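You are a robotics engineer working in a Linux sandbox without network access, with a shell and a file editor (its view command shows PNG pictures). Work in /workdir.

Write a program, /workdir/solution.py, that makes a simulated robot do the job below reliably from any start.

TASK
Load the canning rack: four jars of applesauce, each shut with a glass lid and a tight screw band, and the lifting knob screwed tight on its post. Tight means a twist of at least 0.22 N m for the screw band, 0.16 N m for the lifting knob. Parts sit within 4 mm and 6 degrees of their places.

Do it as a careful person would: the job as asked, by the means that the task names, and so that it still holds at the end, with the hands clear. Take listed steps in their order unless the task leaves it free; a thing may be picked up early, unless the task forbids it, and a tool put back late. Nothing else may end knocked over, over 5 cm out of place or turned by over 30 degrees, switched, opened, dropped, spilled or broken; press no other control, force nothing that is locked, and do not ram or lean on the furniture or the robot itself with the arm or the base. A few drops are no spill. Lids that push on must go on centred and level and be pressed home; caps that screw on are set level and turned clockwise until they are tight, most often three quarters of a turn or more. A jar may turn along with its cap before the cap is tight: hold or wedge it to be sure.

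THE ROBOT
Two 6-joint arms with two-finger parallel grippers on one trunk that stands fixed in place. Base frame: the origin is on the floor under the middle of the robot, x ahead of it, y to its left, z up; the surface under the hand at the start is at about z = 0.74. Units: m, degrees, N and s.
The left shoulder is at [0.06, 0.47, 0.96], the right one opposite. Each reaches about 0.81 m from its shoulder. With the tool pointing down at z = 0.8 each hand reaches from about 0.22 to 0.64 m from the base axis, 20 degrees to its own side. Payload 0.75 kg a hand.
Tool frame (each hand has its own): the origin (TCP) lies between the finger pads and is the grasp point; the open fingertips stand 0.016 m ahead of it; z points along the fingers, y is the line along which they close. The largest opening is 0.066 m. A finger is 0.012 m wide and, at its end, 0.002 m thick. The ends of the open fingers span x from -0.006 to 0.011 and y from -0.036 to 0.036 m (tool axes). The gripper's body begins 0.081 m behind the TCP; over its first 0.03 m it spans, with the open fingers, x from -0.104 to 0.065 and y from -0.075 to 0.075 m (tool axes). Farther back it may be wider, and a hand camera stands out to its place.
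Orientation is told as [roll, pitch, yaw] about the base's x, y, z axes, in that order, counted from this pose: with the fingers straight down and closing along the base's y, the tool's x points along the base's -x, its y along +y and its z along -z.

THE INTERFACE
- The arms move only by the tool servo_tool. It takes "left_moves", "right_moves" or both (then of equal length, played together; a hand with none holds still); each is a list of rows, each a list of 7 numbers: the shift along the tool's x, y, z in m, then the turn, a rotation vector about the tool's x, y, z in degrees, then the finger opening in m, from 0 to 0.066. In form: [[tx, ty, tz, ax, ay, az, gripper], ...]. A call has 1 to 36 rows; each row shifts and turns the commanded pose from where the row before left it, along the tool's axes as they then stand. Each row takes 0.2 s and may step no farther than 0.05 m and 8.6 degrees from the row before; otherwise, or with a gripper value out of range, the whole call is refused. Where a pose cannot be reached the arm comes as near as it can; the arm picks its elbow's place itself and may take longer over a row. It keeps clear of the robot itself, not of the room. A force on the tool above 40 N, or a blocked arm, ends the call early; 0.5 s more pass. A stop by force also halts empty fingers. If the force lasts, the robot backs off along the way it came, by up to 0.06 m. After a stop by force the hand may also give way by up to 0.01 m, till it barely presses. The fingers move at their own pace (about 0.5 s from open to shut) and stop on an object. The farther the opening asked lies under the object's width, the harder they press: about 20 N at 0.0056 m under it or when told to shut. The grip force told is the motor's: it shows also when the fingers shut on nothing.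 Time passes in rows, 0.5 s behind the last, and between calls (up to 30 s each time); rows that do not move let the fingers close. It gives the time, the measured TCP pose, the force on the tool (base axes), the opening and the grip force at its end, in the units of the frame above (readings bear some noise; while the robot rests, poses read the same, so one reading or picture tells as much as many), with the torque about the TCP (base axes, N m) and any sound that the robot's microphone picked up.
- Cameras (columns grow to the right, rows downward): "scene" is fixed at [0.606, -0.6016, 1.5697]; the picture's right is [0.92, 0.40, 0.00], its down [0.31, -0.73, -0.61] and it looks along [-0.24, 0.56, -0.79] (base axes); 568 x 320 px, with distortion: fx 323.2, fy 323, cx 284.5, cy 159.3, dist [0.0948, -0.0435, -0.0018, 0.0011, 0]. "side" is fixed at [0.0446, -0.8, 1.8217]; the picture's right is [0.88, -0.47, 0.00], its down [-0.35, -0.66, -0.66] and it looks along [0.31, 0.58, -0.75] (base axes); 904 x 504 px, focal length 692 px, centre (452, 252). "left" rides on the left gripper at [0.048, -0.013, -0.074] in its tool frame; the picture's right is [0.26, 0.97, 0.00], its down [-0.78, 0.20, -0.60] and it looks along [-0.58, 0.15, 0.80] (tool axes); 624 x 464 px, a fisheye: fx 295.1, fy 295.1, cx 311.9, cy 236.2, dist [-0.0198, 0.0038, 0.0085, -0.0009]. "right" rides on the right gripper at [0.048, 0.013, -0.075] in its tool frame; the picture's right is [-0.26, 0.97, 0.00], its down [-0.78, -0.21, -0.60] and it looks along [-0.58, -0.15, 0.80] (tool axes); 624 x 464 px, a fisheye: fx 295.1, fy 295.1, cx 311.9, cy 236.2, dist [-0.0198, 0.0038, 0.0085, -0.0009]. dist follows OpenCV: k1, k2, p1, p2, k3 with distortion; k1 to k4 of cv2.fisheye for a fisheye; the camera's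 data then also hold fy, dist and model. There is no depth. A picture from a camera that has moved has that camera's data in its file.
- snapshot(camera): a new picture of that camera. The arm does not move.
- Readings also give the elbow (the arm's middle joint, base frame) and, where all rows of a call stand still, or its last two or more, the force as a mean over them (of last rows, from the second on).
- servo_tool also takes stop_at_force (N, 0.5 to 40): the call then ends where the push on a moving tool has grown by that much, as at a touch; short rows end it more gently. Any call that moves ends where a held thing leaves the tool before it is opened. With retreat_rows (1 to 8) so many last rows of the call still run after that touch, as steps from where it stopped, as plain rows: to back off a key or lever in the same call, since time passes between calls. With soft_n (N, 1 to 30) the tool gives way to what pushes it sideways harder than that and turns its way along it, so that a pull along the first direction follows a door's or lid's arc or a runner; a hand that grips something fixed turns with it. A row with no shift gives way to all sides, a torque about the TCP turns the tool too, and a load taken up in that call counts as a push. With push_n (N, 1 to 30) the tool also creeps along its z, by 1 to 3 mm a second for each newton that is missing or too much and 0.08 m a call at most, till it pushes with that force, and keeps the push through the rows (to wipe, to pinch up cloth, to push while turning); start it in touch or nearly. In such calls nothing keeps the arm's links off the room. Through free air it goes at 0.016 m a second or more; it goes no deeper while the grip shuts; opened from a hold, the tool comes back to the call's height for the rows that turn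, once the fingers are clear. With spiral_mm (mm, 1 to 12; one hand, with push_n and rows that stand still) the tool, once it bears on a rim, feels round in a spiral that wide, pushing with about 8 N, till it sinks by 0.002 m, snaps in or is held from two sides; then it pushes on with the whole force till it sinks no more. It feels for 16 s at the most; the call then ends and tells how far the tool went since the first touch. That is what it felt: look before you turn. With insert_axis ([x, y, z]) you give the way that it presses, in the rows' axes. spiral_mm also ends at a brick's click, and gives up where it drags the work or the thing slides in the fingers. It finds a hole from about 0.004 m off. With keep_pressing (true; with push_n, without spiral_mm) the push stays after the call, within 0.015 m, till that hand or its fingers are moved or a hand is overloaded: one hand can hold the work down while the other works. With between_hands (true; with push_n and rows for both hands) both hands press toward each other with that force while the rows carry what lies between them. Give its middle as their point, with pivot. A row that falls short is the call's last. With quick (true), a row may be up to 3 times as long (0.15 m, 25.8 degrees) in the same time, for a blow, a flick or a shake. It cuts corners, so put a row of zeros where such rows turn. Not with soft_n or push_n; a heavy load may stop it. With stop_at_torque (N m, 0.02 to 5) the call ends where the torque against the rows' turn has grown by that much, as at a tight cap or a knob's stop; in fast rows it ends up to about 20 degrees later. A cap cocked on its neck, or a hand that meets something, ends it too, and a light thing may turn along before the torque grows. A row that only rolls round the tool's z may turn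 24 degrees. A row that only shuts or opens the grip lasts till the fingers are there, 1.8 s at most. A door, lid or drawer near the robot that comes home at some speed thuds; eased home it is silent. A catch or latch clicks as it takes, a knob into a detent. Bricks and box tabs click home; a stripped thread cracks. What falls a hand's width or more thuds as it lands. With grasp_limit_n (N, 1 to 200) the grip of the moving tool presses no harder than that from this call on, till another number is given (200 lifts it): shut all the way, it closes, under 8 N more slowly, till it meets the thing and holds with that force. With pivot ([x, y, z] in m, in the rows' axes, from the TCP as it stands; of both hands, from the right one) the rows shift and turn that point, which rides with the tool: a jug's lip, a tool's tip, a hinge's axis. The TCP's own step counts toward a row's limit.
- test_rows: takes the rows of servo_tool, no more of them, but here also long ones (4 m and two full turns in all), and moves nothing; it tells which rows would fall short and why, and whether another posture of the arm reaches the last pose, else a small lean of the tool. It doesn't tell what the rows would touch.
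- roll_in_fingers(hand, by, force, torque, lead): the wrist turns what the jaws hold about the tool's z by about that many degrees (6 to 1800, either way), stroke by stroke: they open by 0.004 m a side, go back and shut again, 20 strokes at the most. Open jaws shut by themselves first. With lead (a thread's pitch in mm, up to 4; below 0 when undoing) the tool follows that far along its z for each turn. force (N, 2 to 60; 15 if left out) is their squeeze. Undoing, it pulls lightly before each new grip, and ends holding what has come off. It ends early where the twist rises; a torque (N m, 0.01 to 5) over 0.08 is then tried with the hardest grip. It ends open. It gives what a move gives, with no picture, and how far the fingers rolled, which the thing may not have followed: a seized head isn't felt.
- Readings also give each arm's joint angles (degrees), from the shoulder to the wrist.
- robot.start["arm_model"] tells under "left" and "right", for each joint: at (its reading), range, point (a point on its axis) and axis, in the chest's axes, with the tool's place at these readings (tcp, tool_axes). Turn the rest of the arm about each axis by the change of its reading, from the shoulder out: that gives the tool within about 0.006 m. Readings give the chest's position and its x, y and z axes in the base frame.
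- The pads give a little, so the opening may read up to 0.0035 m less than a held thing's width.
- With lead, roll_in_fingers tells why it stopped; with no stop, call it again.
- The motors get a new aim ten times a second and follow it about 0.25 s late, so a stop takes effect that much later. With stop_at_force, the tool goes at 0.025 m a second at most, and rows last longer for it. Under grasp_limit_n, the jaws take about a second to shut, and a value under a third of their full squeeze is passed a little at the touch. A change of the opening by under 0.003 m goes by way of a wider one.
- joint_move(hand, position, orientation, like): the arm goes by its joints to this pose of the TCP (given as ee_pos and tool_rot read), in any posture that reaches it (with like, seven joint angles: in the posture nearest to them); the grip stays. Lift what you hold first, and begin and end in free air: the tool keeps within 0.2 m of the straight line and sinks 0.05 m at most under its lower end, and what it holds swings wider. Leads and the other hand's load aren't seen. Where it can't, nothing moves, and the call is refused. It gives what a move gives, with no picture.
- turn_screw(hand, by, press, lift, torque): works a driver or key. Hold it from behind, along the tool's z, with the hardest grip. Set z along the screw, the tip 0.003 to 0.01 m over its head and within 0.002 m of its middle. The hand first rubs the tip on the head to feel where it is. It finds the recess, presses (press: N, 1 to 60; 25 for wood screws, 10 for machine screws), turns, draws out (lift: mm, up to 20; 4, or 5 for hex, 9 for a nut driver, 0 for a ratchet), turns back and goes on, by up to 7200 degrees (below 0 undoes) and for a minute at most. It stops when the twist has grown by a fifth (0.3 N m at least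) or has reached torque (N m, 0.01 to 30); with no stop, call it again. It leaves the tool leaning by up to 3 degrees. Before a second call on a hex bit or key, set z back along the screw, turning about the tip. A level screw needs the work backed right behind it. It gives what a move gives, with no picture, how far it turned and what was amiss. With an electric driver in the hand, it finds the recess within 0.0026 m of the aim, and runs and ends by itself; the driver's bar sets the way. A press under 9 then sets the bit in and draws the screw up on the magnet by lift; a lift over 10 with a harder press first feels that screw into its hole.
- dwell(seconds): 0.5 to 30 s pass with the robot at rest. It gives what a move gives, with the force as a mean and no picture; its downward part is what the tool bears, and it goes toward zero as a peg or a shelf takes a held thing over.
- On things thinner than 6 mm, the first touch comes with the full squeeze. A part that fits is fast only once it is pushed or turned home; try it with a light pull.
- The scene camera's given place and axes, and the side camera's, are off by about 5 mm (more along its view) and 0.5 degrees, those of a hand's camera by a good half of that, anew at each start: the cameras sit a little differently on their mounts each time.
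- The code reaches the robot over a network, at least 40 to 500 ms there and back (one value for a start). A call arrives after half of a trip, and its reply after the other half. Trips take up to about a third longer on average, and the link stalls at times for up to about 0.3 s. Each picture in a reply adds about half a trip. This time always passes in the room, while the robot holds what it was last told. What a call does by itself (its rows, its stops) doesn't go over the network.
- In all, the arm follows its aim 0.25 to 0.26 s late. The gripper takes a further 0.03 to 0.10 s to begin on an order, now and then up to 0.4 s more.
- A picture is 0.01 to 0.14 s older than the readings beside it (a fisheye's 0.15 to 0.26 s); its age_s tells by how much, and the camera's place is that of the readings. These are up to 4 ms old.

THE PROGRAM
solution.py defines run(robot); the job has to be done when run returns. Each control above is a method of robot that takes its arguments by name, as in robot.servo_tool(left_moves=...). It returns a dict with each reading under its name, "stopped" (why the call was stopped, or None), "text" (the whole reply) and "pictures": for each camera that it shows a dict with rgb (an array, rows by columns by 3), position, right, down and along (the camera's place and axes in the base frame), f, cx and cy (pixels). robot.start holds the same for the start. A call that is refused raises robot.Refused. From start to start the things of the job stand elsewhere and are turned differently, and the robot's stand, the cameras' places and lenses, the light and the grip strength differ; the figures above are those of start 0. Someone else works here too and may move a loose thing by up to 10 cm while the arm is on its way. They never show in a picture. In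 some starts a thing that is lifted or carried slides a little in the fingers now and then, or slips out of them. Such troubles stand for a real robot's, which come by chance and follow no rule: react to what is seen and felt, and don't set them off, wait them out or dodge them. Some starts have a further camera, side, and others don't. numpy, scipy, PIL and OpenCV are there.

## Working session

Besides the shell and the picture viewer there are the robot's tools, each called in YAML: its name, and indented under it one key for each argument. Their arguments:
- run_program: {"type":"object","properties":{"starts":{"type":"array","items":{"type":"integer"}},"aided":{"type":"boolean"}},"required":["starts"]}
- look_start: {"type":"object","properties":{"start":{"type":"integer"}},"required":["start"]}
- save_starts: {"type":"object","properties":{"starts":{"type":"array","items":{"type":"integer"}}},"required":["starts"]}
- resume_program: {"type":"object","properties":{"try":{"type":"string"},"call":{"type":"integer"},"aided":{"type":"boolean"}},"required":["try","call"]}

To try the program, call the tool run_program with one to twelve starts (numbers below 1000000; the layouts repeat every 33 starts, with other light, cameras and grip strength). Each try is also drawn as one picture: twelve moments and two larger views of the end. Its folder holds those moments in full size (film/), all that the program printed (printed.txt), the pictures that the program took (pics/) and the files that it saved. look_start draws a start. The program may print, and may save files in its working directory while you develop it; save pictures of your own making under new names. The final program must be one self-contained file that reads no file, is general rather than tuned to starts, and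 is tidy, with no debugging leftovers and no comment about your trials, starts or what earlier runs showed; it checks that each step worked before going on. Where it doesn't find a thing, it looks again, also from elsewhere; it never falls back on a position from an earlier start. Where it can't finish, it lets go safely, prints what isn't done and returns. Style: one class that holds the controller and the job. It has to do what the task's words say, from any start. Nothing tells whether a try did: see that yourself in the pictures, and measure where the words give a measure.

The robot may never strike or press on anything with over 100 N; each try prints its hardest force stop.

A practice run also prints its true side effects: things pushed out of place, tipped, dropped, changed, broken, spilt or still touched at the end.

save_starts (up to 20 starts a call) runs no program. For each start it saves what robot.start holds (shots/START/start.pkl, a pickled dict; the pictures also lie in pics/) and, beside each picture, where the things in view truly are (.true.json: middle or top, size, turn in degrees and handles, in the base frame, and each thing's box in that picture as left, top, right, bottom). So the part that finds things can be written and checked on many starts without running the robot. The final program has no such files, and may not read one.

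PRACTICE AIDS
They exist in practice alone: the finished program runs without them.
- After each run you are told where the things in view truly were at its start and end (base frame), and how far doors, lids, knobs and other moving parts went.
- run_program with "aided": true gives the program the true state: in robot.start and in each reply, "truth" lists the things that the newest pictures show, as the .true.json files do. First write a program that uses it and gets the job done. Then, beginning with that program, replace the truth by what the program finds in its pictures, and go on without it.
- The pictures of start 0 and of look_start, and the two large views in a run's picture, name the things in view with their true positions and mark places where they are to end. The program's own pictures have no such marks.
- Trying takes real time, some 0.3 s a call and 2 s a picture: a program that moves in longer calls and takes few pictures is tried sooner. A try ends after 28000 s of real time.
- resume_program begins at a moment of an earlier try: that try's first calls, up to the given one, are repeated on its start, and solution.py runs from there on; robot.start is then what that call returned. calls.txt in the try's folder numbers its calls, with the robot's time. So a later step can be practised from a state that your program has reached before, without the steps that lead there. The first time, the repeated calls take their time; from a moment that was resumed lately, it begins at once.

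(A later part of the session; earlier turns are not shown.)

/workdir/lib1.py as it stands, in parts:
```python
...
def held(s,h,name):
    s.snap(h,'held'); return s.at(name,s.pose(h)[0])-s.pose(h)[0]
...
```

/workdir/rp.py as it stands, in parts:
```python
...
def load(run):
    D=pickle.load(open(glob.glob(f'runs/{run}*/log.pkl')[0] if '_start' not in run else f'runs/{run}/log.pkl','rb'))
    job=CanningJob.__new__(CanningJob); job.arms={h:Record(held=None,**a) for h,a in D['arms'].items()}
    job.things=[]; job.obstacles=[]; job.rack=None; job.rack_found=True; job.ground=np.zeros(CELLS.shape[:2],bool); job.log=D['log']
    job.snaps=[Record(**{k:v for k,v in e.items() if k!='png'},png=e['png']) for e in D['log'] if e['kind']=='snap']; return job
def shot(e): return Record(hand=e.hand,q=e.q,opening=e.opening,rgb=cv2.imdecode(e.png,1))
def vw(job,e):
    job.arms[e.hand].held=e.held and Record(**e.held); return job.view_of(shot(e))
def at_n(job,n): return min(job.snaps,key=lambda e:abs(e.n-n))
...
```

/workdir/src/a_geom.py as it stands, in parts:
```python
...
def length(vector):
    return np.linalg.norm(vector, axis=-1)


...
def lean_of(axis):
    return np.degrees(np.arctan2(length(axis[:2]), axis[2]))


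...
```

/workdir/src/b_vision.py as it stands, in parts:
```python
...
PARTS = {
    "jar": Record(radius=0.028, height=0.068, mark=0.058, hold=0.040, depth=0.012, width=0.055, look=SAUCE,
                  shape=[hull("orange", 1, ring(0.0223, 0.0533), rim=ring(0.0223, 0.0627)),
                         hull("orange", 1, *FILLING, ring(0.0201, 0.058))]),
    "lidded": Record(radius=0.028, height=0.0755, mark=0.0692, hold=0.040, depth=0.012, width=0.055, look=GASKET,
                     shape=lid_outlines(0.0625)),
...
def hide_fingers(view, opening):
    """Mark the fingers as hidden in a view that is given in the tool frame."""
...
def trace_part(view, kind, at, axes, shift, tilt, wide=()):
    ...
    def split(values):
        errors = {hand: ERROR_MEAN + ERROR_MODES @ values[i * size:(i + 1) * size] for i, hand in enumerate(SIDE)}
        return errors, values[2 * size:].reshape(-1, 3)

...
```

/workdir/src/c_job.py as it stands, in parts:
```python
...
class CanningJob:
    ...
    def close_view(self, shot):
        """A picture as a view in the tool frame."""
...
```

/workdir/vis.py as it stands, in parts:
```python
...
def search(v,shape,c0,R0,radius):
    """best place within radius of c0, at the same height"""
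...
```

```bash
cd /workdir && cat ev.py && cat > t37.py <<'E'
from rp import *
both=PARTS['lid'].shape
for run in ('028_start0','028_start17','028_start5','029_start33','029_start73','026_start17'):
    job=load(run)
    for e in job.snaps:
        if e.held and e.held['kind']=='lid':
            s='%s %d'%(run,e.n)
            for sh in (both,both[:1]):
                PARTS['lid'].shape=sh; v=vw(job,e); h=job.arms[e.hand].held; at=v.tool[0]+v.tool[1]@h.at; ax=v.tool[1]@h.axes; c=at+ax[:,2]*.0065
                T=[t for t in e.truth if 'glass' in t['name']]
                if not T: continue
                t=min(T,key=lambda t:length(c-t['centre'])); s+=' | %s err%s lean%.1f'%(h.seen,((c-t['centre'])*1000).round(1),lean_of(ax[:,2]))
            print(s,'tilt',t['tilt'])
E
python t37.py
```

```text
# detection statistics over recorded pictures: python ev.py 023 024 ...
import sys
from rp import *
import tv
from multiprocessing import Pool
from collections import Counter
def views(run):
    if run.startswith('023'):
        for i,(e,v) in enumerate(tv.allviews(int(run.split('start')[1]))): yield i,e['truth'],v
    else:
        job=load(run)
        for e in job.snaps[:MAXN]:
            if e.truth: yield e.n,e.truth,vw(job,e)
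MAXN=30
def one(run):
    out=[]
    for n,T,v in views(run):
        DD=detect(v,0); used=set()
        for t in T:
            k={b:a for a,b in NM.items() if a in('jar','lid','band','knob')}.get(t['name'])
            if not k: continue
            part=PARTS[k]; at=np.array(t['centre'])-Z*part.height/2
            if at[2]>.76: continue
            ds=[d for d in DD if NM[d.kind]==t['name'] and length((d.at+d.axes[:,2]*part.height/2-t['centre'])[:2])<.015]; used|=set(map(id,ds))
            ang=lean_of(v.eye-at-Z*part.mark); rng=length(v.eye-at-Z*part.mark)
            vis=(sample(v.clear,project(v,np.vstack([ring(part.radius,z) for z in(0,part.height)])+at))>.99).mean()
            if ds: out.append(('hit',k,rng,ang,length((ds[0].at+ds[0].axes[:,2]*part.height/2-t['centre'])[:2])*1000,vis))
            elif ang<52 and vis>.9 and rng<.4:
                im=tv.crop(v,Record(kind=k,at=at,axes=np.eye(3)),'%s/%d %s a%d r%d'%(run[9:],n,k,ang,rng*100)); out.append(('miss',k,rng,ang,im,run,n))
        for d in DD:
            if id(d) not in used: out.append(('false',d.kind,d.range,0,tv.crop(v,d,'F %s/%d %s'%(run[9:],n,d.kind)),run,n))
    return out
if __name__=='__main__':
    runs=[d[5:] for r in sys.argv[1:] for d in sorted(glob.glob(f'runs/{r}*'))]
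    O=sum(Pool(2).map(one,runs,1),[]); print(sorted(Counter((o[1],o[0]) for o in O).items()))
    for k in('jar','lid','band','knob'):
        print(k,*[np.percentile([o[4] for o in O if o[:2]==('hit',k) and lo<o[2]<hi] or [0],[50,90,100]).round(1) for lo,hi in((0,.22),(.22,.35),(.35,.6))])
    B=sorted([o for o in O if o[0]=='false'],key=lambda o:o[2])[:16]; B+=sorted([o for o in O if o[0]=='miss'],key=lambda o:o[2])[:40-len(B)]
    grid([o[4] for o in B],10)
028_start0 73 | True err[-2.7 -0.6 -1.1] lean2.2 | True err[-2.6 -0.4 -1.7] lean2.0 tilt 3
028_start17 72 | False err[ -8.2 -12.2  -4.9] lean0.7 | False err[ -8.2 -12.2  -4.9] lean0.7 tilt 32
028_start17 312 | True err[-1.  -2.6  0.4] lean1.0 | True err[-0.8 -2.5 -0.3] lean0.4 tilt 1
028_start5 76 | True err[ 0.3  1.  -0.7] lean1.7 | True err[ 0.5  1.1 -1.3] lean1.5 tilt 0
028_start5 78 | True err[ 0.   1.2 -0.8] lean2.2 | True err[ 0.1  1.3 -0.9] lean2.2 tilt 3
028_start5 80 | True err[-0.1  1.  -0.2] lean20.5 | True err[ 0.9  1.4 -1.9] lean19.0 tilt 20
029_start33 80 | True err[-2.  -0.7 -0.4] lean5.1 | True err[-1.9 -0.6 -0.7] lean5.0 tilt 6
029_start33 308 | True err[-2.7 -1.4 -0.5] lean3.5 | True err[-2.6 -1.3 -0.8] lean3.5 tilt 4
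029_start73 90 | True err[-0.1 -1.6 -0. ] lean1.8 | True err[-0.  -1.5 -0.3] lean2.3 tilt 1
026_start17 70 | True err[-1.2 -3.1  0.2] lean0.8 | True err[-1.  -2.9 -0.4] lean0.7 tilt 0
```

```bash
cd /workdir && cat > t30.py <<'E'
# placements: in-hand, lower result, outcome.  python t30.py lid|band|shut|jar|knob RUNGLOB
import re,glob,sys
K=sys.argv[1]
for f in sorted(glob.glob(f'runs/{sys.argv[2]}*/ev.txt')):
    L=open(f).read().split('\n'); i=0
    for i,l in enumerate(L):
        if 'carry_out PLAN' in l and f' {K}[' in l:
            j=i+1; blk=[]
            while j<len(L) and not re.search('carry_out|screw_|recover|drag_',L[j]): blk.append(L[j]); j+=1
            if not any('grip' in b for b in blk): continue
            s=f[5:-7].replace('start','')+l[:5]+' '+re.search(r'(left|right)',l).group(1)[0]+re.search(r' t\d+',l).group(0)+' >'+re.search(r'->(\w+)',l).group(1)[0]
            for b in blk:
                if 'inhand' in b: s+=' IH'+re.search(r'\[(.*?)\]',b).group(1).split()[-1]+'/'+re.search(r'lean([\d.]+)',b).group(1)
                if 'lower' in b or 'descend' in b: s+=' L('+','.join(re.search(r'\[(.*?)\]',b).group(1).split())+')F'+b.split(',')[-1].strip(' ]')
                if 'TROUBLE' in b: s+=' !!'+b[20:50]
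            if 'seen' in blk[-1]: s+=' OK'+' '.join(blk[-1][blk[-1].find('['):].split()[-7:])
            print(s[:230])
E
python t30.py band 029; python t30.py shut 029; python t30.py knob 029
```

```text
029_33  90  r t0 >l L(-0.2,0.2,0.8)F-1.7 IH19.8/6.8 L(0.3,1.3,1.6)F4.4 OK[0.326 0.009 0.743] err[-2.2 -1.1 2.6] tilt0
029_33 318  r t0 >l L(-0.2,-0.6,-0.5)F0.2 IH18.3/6.3 L(0.9,1.6,2.)F4.0 OK[0.323 0.013 0.743] err[-2.3 -1.2 2.8] tilt0
029_38  84  r t0 >l L(-0.9,-1.5,-0.1)F0.5 IH18.7/3.3 L(0.4,1.,0.4)F2.0 OK0.74 ] err[ 0.1 0.7 -0.3] tilt0
029_38 275  r t0 >l L(-0.5,0.,0.2)F-0.4 IH19.4/3.9 L(0.3,-0.3,0.1)F1.5 OK0.74 ] err[ 0.5 0.3 -0.4] tilt0
029_38 408  r t20 >l L(-0.3,0.5,0.4)F0.4 IH20./1.4 L(0.7,-0.2,0.4)F-1.6 OK0.74 ] err[ 0.7 1.1 -0.5] tilt0
029_38 555  r t25 >l L(0.4,-0.5,0.2)F-0.3 IH19.3/1.3 L(0.8,-0.6,0.9)F-1.8 OK0.012 0.739] err[ 0.9 1.8 -0.5] tilt0
029_42  64  r t0 >l L(-0.9,-0.6,-0.4)F-1.9 IH18.3/6.9 L(-0.8,1.8,-0.4)F5.1 OK[0.333 0.009 0.739] err[-1.5 -1.5 -0.6] tilt0
029_42 209  r t0 >l L(-0.,-0.2,0.8)F-0.3 IH19.8/3.5 L(-0.5,-0.8,0.5)F-2.2 OK0.337 -0.013 0.739] err[-2.4 -1.7 -0.5] tilt0
029_42 355  r t10 >l L(1.1,0.5,0.2)F-1.0 IH19.5/0.6 L(-0.2,0.4,0.5)F-0.5 OK-0.011 0.74 ] err[-1.2 -0.3 0.2] tilt0
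029_42 536  r t10 >l L(-1.6,-0.7,-0.)F-1.3 IH19.5/0.9 L(0.6,-0.3,1.1)F-1.6 OK-0.025 0.74 ] err[-1.1 -1.4 -0.3] tilt0
029_48  91  r t0 >l L(-0.7,-0.6,-1.8)F-0.3 IH18.3/0.5 L(-0.2,0.5,1.4)F3.0 OK0.326 -0.139 0.741] err[-0.6 0.2 1.2] tilt0
029_48 221  r t0 >l L(-0.6,1.7,-1.3)F-1.6 IH18.9/7.1 L(0.5,2.9,4.4)F0.1 IH21.7/5.9 IH21.7/5.6 IH21.8/22.5 IH21.7/18.3 !!the lidded is not where it was
029_48 484  r t25 >l L(0.1,-0.2,-1.7)F-0.4 IH18.2/1.9 L(-0.5,1.6,1.8)F-1.5 OK0.006 0.74 ] err[-0.1 1.8 0.1] tilt0
029_50 142  r t0 >l L(0.9,1.2,0.5)F-1.1 IH19.8/1.0 L(0.3,-0.5,1.3)F3.0 OK0.291 -0.05 0.742] err[-1.3 -1.9 1.9] tilt0
029_50 295  r t0 >l L(-0.6,0.2,0.4)F-1.7 IH20.4/3.0 L(0.7,0.4,2.8)F-2.5 OK[0.288 0.013 0.742] err[-1.6 -1.4 1.9] tilt0
029_50 545  r t5 >l L(0.6,-0.4,-2.2)F-0.9 IH18.4/1.1 L(0.1,2.,1.5)F0.1 OK0.277 -0.002 0.743] err[-1.9 -1.6 2.6] tilt0
029_50 670  r t25 >l L(2.1,0.8,1.2)F0.6 IH20.6/1.6 IH20.5/19.3 IH20.5/17.3 L(0.9,1.5,2.)F2.1 OK0.293 -0.082 0.741] err[-0.8 0.3 0.6] tilt0
029_73 103  r t0 >l L(-0.9,0.4,-0.2)F-0.5 IH19.3/6.6 L(0.9,0.7,2.)F2.3 OK0.742] err[ 0.4 -1. 2. ] tilt0
029_33 155  l t40 >r L(-0.2,-0.4,0.7)F-1.0 IH58.3/4.9 L(6.8,-5.2,20.2)F7.2 IH54.5/9.1 L(4.9,-4.1,22.)F6.4 IH51.5/11.3 L(4.6,-4.8,21.9)F6.6 IH45.7/15.4 L(6.5,-3.,24.4)F6.3 IH45.7/15.3 !!the shut sits askew in the fin
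029_33 220  l t45 >r L(-0.,-0.2,-4.4)F-0.2 IH50.1/4.5 L(2.5,-1.6,3.4)F-2.8 OK0.744] err[ 1.8 -2.2 -1. ] tilt0
029_33 382  r t40 >r L(0.1,-0.6,-1.4)F-0.3 IH58./3.1 L(0.5,0.7,-0.1)F-1.3 OK0.604 -0.049 0.741] err[-0.3 3.2 -4.5] tilt0
029_38 157  l t20 >r L(-0.6,-0.3,-0.4)F-0.7 IH73.1/0.6 L(-1.,-0.1,0.1)F-3.9 OK0.02 0.739] err[ 1.4 0.1 -5.5] tilt0
029_38 349  l t5 >r L(0.2,-1.2,1.3)F-0.4 IH77.8/4.6 L(0.5,-0.1,-1.6)F-2.9 OK[0.429 0.018 0.741] err[-0.7 -0.4 -4.3] tilt0
029_38 479  l t5 >r L(-0.5,1.,-2.3)F-1.7 IH74.7/5.3 L(0.,-0.4,0.4)F-2.4 OK0.74 ] err[-0.2 1.7 -5. ] tilt0
029_38 629  l t0 >r L(0.2,0.2,-0.5)F-1.4 IH75.9/1.1 L(0.2,0.9,-0.3)F-2.7 OK[0.426 0.114 0.742] err[-0.6 0.8 -3.3] tilt0
029_42 137  r t30 >r L(0.3,-0.6,-1.7)F-1.0 IH65.4/3.2 L(-0.4,-0.4,1.8)F-3.1 OK-0.038 0.74 ] err[-1. 1.7 -5.4] tilt0
029_42 281  l t25 >r L(-0.3,-2.7,-0.1)F-0.6 IH69./2.6 L(1.1,-1.4,-2.3)F-0.2 OK0.74 ] err[-1.5 -2.4 -5. ] tilt0
029_42 455  r t5 >r L(0.5,0.7,-3.)F-0.9 IH72.9/7.0 L(-0.1,-0.9,-0.9)F-4.2 OK0.74 ] err[-1.5 -0.6 -5. ] tilt0
029_42 598  l t5 >r L(-0.6,1.,-0.5)F-1.4 IH75.1/7.7 L(-1.,0.5,-1.8)F-1.6 OK[0.458 0.054 0.742] err[-1.9 0.2 -3.3] tilt0
029_48 154  l t35 >r L(-0.1,0.3,-1.4)F-1.0 IH61.8/3.4 L(0.6,-0.5,0.6)F-2.8 OK[0.562 0.041 0.741] err[-0.1 -0.6 -4.4] tilt0
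029_48 391  l t20 >r L(-0.8,-0.4,-2.)F-1.7 IH71.6/3.0 L(0.9,-0.4,-0.2)F-2.0 OK[0.562 0.133 0.742] err[-0.7 -1.7 -3.2] tilt0
029_48 553  l t10 >r L(0.6,1.2,-0.8)F-1.8 IH74.8/2.7 L(-0.1,-0.9,0.8)F-3.4 OK[0.468 0.043 0.742] err[-0.7 0.5 -2.8] tilt0
029_50 213  r t30 >r L(0.7,-1.,-1.1)F-0.8 IH66.5/3.1 L(-0.3,-0.5,1.2)F-3.7 OK0. 0.739] err[ 0.3 1.1 -5.8] tilt0
029_50 367  l t15 >r L(-0.8,0.4,0.1)F-0.8 IH74.4/2.5 L(-0.2,0.1,1.)F-4.5 OK0.447 -0.003 0.741] err[-0.5 -0. -4.4] tilt0
029_50 620  r t20 >r L(0.9,0.6,-1.8)F-1.0 IH71./2.8 L(-0.7,-0.,-0.9)F-4.0 OK-0.093 0.739] err[-1.8 0.3 -6. ] tilt0
029_50 741  r t0 >r L(0.5,0.2,0.8)F-1.9 IH76.1/5.1 L(0.2,-0.1,-0.6)F-2.8 OK0.448 -0.098 0.741] err[-1.9 -0.5 -4.2] tilt0
029_73 175  l t35 >r L(-1.,-0.8,-0.)F-0.7 !!stopped in row 13 (left hand):
029_38 665  l t0 >r L(-1.2,-0.6,0.1)F-1.5 IH32.6/13.2 L(-1.1,0.1,1.3)F1.3
029_42 622  l t0 >t L(-0.8,0.,-0.7)F-1.3 IH31.3/2.1 L(-0.2,-0.2,1.5)F6.7 OK0.212 0.74 ] err[-2.8 -0. 0.2] tilt0
029_42 660  l t0 >r L(1.,0.8,0.4)F-0.4 IH33.1/9.0 L(0.1,0.3,1.1)F5.3
029_50 779  l t0 >t L(-0.9,-0.,1.2)F-0.4 IH32.5/4.3 L(2.1,-3.3,2.5)F5.8 OK0.02 0.74 ] err[-1.4 0. 0.2] tilt0
029_50 801  r t0 >r L(0.2,1.1,0.5)F-1.1 IH32.7/11.2 L(0.1,-0.7,0.7)F-3.5
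```

```bash
cd /workdir && cat > t38.py <<'E'
from rp import *
job=load('029_start73')
for n in (214,219,227,229):
    e=at_n(job,n); print(e.n,[(k,a.round(3).tolist()) for k,a,_ in e.things if length(a[:2]-(.39,-.11))<.13],[(t['name'],t['centre']) for t in e.truth if length(np.array(t['centre'][:2])-(.39,-.11))<.13])
g,obs,_,_=pickle.load(open(glob.glob('runs/029_start73/map*.pkl')[0],'rb')); print([np.round(o,3) for o in obs if length(np.array(o[:2])-(.388,-.125))<.06])
# in-hand scores, with priors that are off as after a slide
for run in ('028_start0','028_start17','028_start5','029_start33','029_start73'):
    job=load(run)
    for e in job.snaps:
        if e.held:
            v=job.close_view(shot(e)); hide_fingers(v,e.opening); h=Record(**e.held); f=trace_part(v,h.kind,h.at,h.axes,(.003,.0007,.003),4,(16,10))
            s='%s %d %s %.2f |'%(run[4:],e.n,h.kind,f.score)
            for d in (.006,.012,.02,-.012):
                g=trace_part(v,h.kind,f.at+f.axes[:,2]*d,f.axes,(.003,.0007,.003),4,(16,10)); s+=' %.2f/%d'%(g.score,length(g.at-f.at)*1000)
            print(s)
E
python t38.py | cut -c1-420
```

```text
214 [('lid', [0.423, -0.049, 0.741]), ('jar', [0.377, -0.016, 0.742])] [('preserving jar', [0.389, -0.086, 0.774]), ('preserving jar', [0.376, -0.016, 0.774]), ('glass lid', [0.389, -0.086, 0.809]), ('glass lid', [0.372, -0.135, 0.746]), ('screw band', [0.389, -0.086, 0.811])]
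219 [('lid', [0.423, -0.049, 0.741]), ('jar', [0.377, -0.017, 0.74]), ('banded', [0.391, -0.089, 0.739])] [('preserving jar', [0.389, -0.086, 0.774]), ('preserving jar', [0.376, -0.016, 0.774]), ('glass lid', [0.389, -0.086, 0.809]), ('glass lid', [0.372, -0.135, 0.746]), ('screw band', [0.389, -0.086, 0.811])]
227 [('lid', [0.423, -0.049, 0.741]), ('jar', [0.376, -0.017, 0.74]), ('lid', [0.372, -0.136, 0.739])] [('preserving jar', [0.413, -0.096, 0.834]), ('preserving jar', [0.376, -0.016, 0.774]), ('glass lid', [0.412, -0.096, 0.87]), ('glass lid', [0.371, -0.137, 0.747]), ('screw band', [0.413, -0.096, 0.872])]
229 [('lid', [0.423, -0.049, 0.741]), ('jar', [0.376, -0.017, 0.74]), ('lid', [0.372, -0.138, 0.739])] [('preserving jar', [0.483, -0.092, 0.839]), ('preserving jar', [0.376, -0.016, 0.774]), ('glass lid', [0.48, -0.093, 0.874]), ('glass lid', [0.371, -0.137, 0.747]), ('screw band', [0.481, -0.094, 0.876])]
[]
start0 50 jar 0.59 | 0.54/6 0.24/12 0.14/21 0.64/9
start0 73 lid 0.92 | 0.92/0 0.59/11 0.23/20 0.61/9
start0 92 band 0.93 | 0.93/0 0.43/12 0.35/21 0.52/6
start0 165 shut 0.90 | 0.91/0 0.38/11 0.17/18 0.27/11
start17 48 jar 0.65 | 0.57/2 0.33/11 0.36/19 0.75/4
start17 72 lid 0.21 | 0.26/6 0.22/12 0.27/19 0.13/10
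start17 93 band 1.00 | 1.00/0 0.55/5 0.30/19 0.50/7
start17 101 band 1.00 | 1.00/0 0.55/5 0.30/19 0.49/7
start17 110 band 1.00 | 1.00/0 0.53/5 0.30/19 0.49/7
start17 266 shut 0.94 | 0.95/0 0.34/16 0.34/16 0.28/11
start17 290 jar 0.65 | 0.63/0 0.36/14 0.18/17 0.65/2
start17 312 lid 0.98 | 0.98/0 0.59/12 0.29/16 0.62/10
start17 334 band 1.00 | 1.00/0 0.52/6 0.52/19 0.49/7
start5 57 jar 0.64 | 0.61/1 0.33/9 0.12/20 0.64/3
start5 76 lid 0.80 | 0.79/0 0.50/11 0.15/18 0.53/12
start5 78 lid 0.90 | 0.90/0 0.53/11 0.26/18 0.62/10
start5 80 lid 0.64 | 0.64/0 0.45/11 0.20/22 0.48/11
start5 100 band 1.00 | 1.00/0 0.48/6 0.49/19 0.51/6
start33 50 jar 0.81 | 0.74/2 0.34/9 0.15/17 0.34/6
start33 80 lid 0.92 | 0.92/0 0.56/10 0.24/19 0.61/8
start33 100 band 0.90 | 0.91/0 0.48/11 0.56/19 0.54/5
start33 172 shut 0.87 | 0.44/8 0.46/8 0.18/22 0.24/13
start33 184 shut 0.77 | 0.33/5 0.24/9 0.18/22 0.31/10
start33 194 shut 0.77 | 0.33/3 0.23/8 0.16/20 0.34/7
start33 201 shut 0.51 | 0.51/1 0.17/9 0.19/19 0.21/11
start33 208 shut 0.49 | 0.51/1 0.18/15 0.18/17 0.20/11
start33 211 shut 0.46 | 0.47/0 0.20/11 0.16/17 0.23/11
start33 233 shut 0.74 | 0.41/1 0.18/15 0.20/17 0.27/8
start33 267 jar 0.79 | 0.74/3 0.27/8 0.17/20 0.33/6
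start33 308 lid 0.92 | 0.92/0 0.52/12 0.30/15 0.55/11
start33 329 band 0.97 | 0.96/0 0.56/4 0.31/22 0.48/7
start33 397 shut 0.89 | 0.33/6 0.15/12 0.14/19 0.28/17
start33 423 jar 0.79 | 0.75/3 0.35/9 0.18/20 0.52/3
start73 56 jar 0.62 | 0.35/3 0.20/14 0.22/17 0.33/9
start73 90 lid 0.95 | 0.95/0 0.40/10 0.30/20 0.65/8
start73 118 band 0.93 | 0.93/0 0.57/9 0.38/18 0.52/5
start73 206 jar 0.63 | 0.64/0 0.30/5 0.15/20 0.63/3
start73 227 banded 1.00 | 0.10/9 0.12/12 0.34/19 0.01/11
start73 229 banded 1.00 | 0.11/8 0.10/11 0.30/19 0.01/11
```

```bash
cd /workdir; ls; cat build.sh; wc -l src/*.py dev.py
```

```text
an1.py
an2.py
build.sh
cal_f.py
cal_f2.py
cal_s.py
calv.py
common.py
data.py
dev.py
e.py
ed.py
ev.py
exp1.py
exp10.py
exp11.py
exp12.py
exp13.py
exp14.py
exp2.py
exp3.py
exp4.py
exp5.py
exp6.py
exp7.py
exp8.py
exp9.py
geo.py
kin.pkl
kin.py
kin2.py
kin3.py
lay.py
lib0.py
lib1.py
lib2.py
mapv.py
mont.py
obs.pkl
obs.py
osim.py
ov.py
pics
rp.py
rs.py
runs
shots
sol.py
solution.py
src
start0
t1.py
t10.py
t11.py
t12.py
t13.py
t14.py
t15.py
t16.py
t17.py
t18.py
t19.py
t2.py
t20.py
t21.py
t22.py
t23.py
t24.py
t25.py
t3.py
t30.py
t31.py
t32.py
t33.py
t34.py
t35.py
t36.py
t37.py
t38.py
t4.py
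t5.py
t6.py
t7.py
t8.py
t9.py
tcal.py
tt.py
tv.py
v
vis.py
vp.py
vp2.py
zoom.py
cd /workdir; cat src/a_geom.py src/b_vision.py src/c_job.py > sol.py
if [ "$1" = final ]; then cp sol.py solution.py; else cat sol.py dev.py > solution.py; fi
python -c "import solution" && wc -l solution.py
  168 src/a_geom.py
  377 src/b_vision.py
  963 src/c_job.py
   91 dev.py
 1599 total
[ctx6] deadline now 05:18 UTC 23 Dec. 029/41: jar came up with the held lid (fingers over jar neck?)
```

```bash
cd /workdir; cat src/a_geom.py
```

```text
"""Shut four jars with lid and band, load them into the canning rack and screw on its knob.

The hand cameras find everything. The first round of pictures also calibrates both arms, so that
every pose below is a true pose and not a motor reading. The job then runs as a loop that picks its
next step from what was last seen; a step that fails is left safely and planned again.
"""
from itertools import product
from types import SimpleNamespace as Record

import cv2
import numpy as np
from scipy.ndimage import map_coordinates
from scipy.optimize import least_squares
from scipy.spatial.transform import Rotation

X, Y, Z = np.eye(3)
TABLE = 0.74
# The front edge and the top of the platform that bears the arms.
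PLATFORM = 0.175, 0.833
SIDE = {"left": 1, "right": -1}

# The arms. Joint angles are in degrees: waist, shoulder, elbow, forearm roll, wrist pitch and roll.
DOWN = np.diag([-1.0, 1.0, -1.0])
UPPER_ARM, FOREARM, HAND = 0.3059, 0.300, 0.1997
OPEN = 0.066
# An arm's error: six joint offsets, the shift of its base (mm) and two tilts of its camera.
ERROR_MEAN = np.array([0, -0.88, 0.49, 0, 0, 0, -1.3, 0, -1.5, 0, 0])
ERROR_MODES = np.diag([0.2, 0.3, 0.3, 2.5, 1.4, 2.5, 2.0, 1.6, 1.8, 0.2, 0.2])
ERROR_MODES[[0, 7, 6], [3, 3, 4]] = -0.82, -1.3, 3.8


def turn(vector):
    """Rotation matrices of rotation vectors given in degrees."""
    vector = np.asarray(vector, float)
    matrices = Rotation.from_rotvec(vector.reshape(-1, 3), degrees=True).as_matrix()
    return matrices.reshape(vector.shape + (3,))


def about(axis, angle):
    return turn(np.multiply.outer(angle, axis))


def turn_of(matrix):
    return Rotation.from_matrix(matrix).as_rotvec(degrees=True)


def length(vector):
    return np.linalg.norm(vector, axis=-1)


def unit(vector):
    return vector / (length(vector)[..., None] + 1e-12)


def wrap(angle):
    return (angle + 180) % 360 - 180


def lean_of(axis):
    return np.degrees(np.arctan2(length(axis[:2]), axis[2]))


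def leaning(axis):
    """The smallest rotation that takes the vertical to this axis."""
    return turn(unit(np.cross(Z, axis)) * lean_of(axis))


def shoulder(hand):
    return np.array([0.06, 0.47 * SIDE[hand], 0.9602])


def nearer_hand(point):
    return "left" if point[1] > 0 else "right"


def bearing(hand, point):
    offset = point - shoulder(hand)
    return np.degrees(np.arctan2(offset[..., 1], offset[..., 0]))


def pointing(yaw, tilt=0.0):
    """Tool axes with the fingers closing level, tilted forward from straight down."""
    return about(Z, yaw) @ about(-Y, tilt) @ DOWN


def forward(hand, q):
    """Tool position and axes at these joint angles."""
    waist = about(Z, q[..., 0])
    upper = waist @ about(Y, q[..., 1] - 90)
    fore = upper @ about(Y, q[..., 2])
    wrist = fore @ about(X, q[..., 3]) @ about(Y, q[..., 4]) @ about(X, q[..., 5])
    position = shoulder(hand) + UPPER_ARM * upper[..., 0] + FOREARM * fore[..., 0] + HAND * wrist[..., 0]
    return position, wrist[..., ::-1] * [-1, 1, 1]


def inverse(hand, position, axes, bend=1):
    """Joint angles for a tool pose, with the wrist bent down (bend 1) or up (bend -1)."""
    arm = position - HAND * axes[..., 2] - shoulder(hand)
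    span = length(arm)
    elbow = np.arccos(np.clip((span**2 - UPPER_ARM**2 - FOREARM**2) / (2 * UPPER_ARM * FOREARM), -1, 1))
    rise = np.arcsin(arm[..., 2] / span) + np.arctan2(FOREARM * np.sin(elbow), UPPER_ARM + FOREARM * np.cos(elbow))
    waist = np.arctan2(arm[..., 1], arm[..., 0])
    fore = about(Z, np.degrees(waist)) @ about(Y, np.degrees(elbow - rise))
    m = fore.swapaxes(-1, -2) @ (axes[..., ::-1] * [1, 1, -1])
    wrist = (np.arctan2(bend * m[..., 1, 0], -bend * m[..., 2, 0]),
             bend * np.arccos(np.clip(m[..., 0, 0], -1, 1)),
             np.arctan2(bend * m[..., 0, 1], bend * m[..., 0, 2]))
    return np.degrees(np.stack([waist, np.pi / 2 - rise, elbow, *wrist], -1))


def reachable(q):
    """Whether a posture keeps well off the joints' limits and the wrist's singularity."""
    return ((q > [-120, -30, 26, -70, 12, -150]) & (q < [120, 78, 140, 70, 120, 150])).all(-1)


def tipped(hand, position, axes, angle):
    """These axes, tilted further away from the shoulder."""
    return about(about(Z, bearing(hand, position)) @ -Y, angle) @ axes


def within_reach(hand, position, axes):
    """These axes, tipped as far as the arm needs to get there."""
    options = tipped(hand, position, axes, np.arange(70))
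    return options[np.argmax(inverse(hand, position, options)[:, 2] > 24)]


def levers(q):
    """How far the upper arm, the forearm and the hand stand out against gravity."""
    return np.sin(np.radians(np.cumsum(q[..., [1, 2, 4]], -1)))


def joint_error(q, error):
    """True joint angles less the read ones: fixed offsets and the links' sag."""
    sag = np.array([[0, 0.40, 0, 0, 0, 0], [0, 0.20, -0.26, 0, 0, 0], [0, 0.07, -0.09, 0, 0.2, 0]])
    return error[:6] + levers(q) @ sag


def true_pose(hand, q, error):
    position, axes = forward(hand, q + joint_error(q, error))
    return position + error[6:9] / 1000, axes


def friction_band(q):
    """Middle and half width of the band within which the joints trail their command."""
    load = levers(q) @ [0.55 * UPPER_ARM, 0.3 * FOREARM, 0.1 * HAND]
    low = np.array([-0.18, 2 * load, -0.1, -0.17, -0.28, -0.18])
    high = np.array([0.18, 0.8 + 9 * load, 0.95, 0.17, 0.28, 0.18])
    return (high + low) / 2, (high - low) / 2


def hand_points(opening):
    """Points on the fingers and on the gripper's body, in the tool frame."""
    points = []
    for back in np.arange(0, 0.09, 0.0125):
        outer = opening / 2 + min(0.002 + 0.48 * back, 0.042)
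        points += [(x, side * y, 0.016 - back) for x in (-0.006 - 0.25 * back, 0.011 + 0.17 * back)
                   for y in (opening / 2, outer) for side in (1, -1)]
    for z in (-0.081, -0.111):
        points += [(x, y, z) for x in (-0.035, 0, 0.035) for y in np.linspace(-0.075, 0.075, 7)]
        points += [(x, y, z) for x in (-0.104, -0.082, -0.06, 0.05, 0.065) for y in (-0.027, 0, 0.027)]
    points += product((-0.035, 0.035), (-0.03, 0, 0.03), (-0.14, -0.17, -0.2, -0.23))
    return np.array(points + [(0.053, y, -0.07) for y in (-0.018, 0.018)])


def placed(points, position, axes):
    """Points of a frame, for each of its poses."""
    return points @ axes.swapaxes(-1, -2) + position[..., None, :]
```

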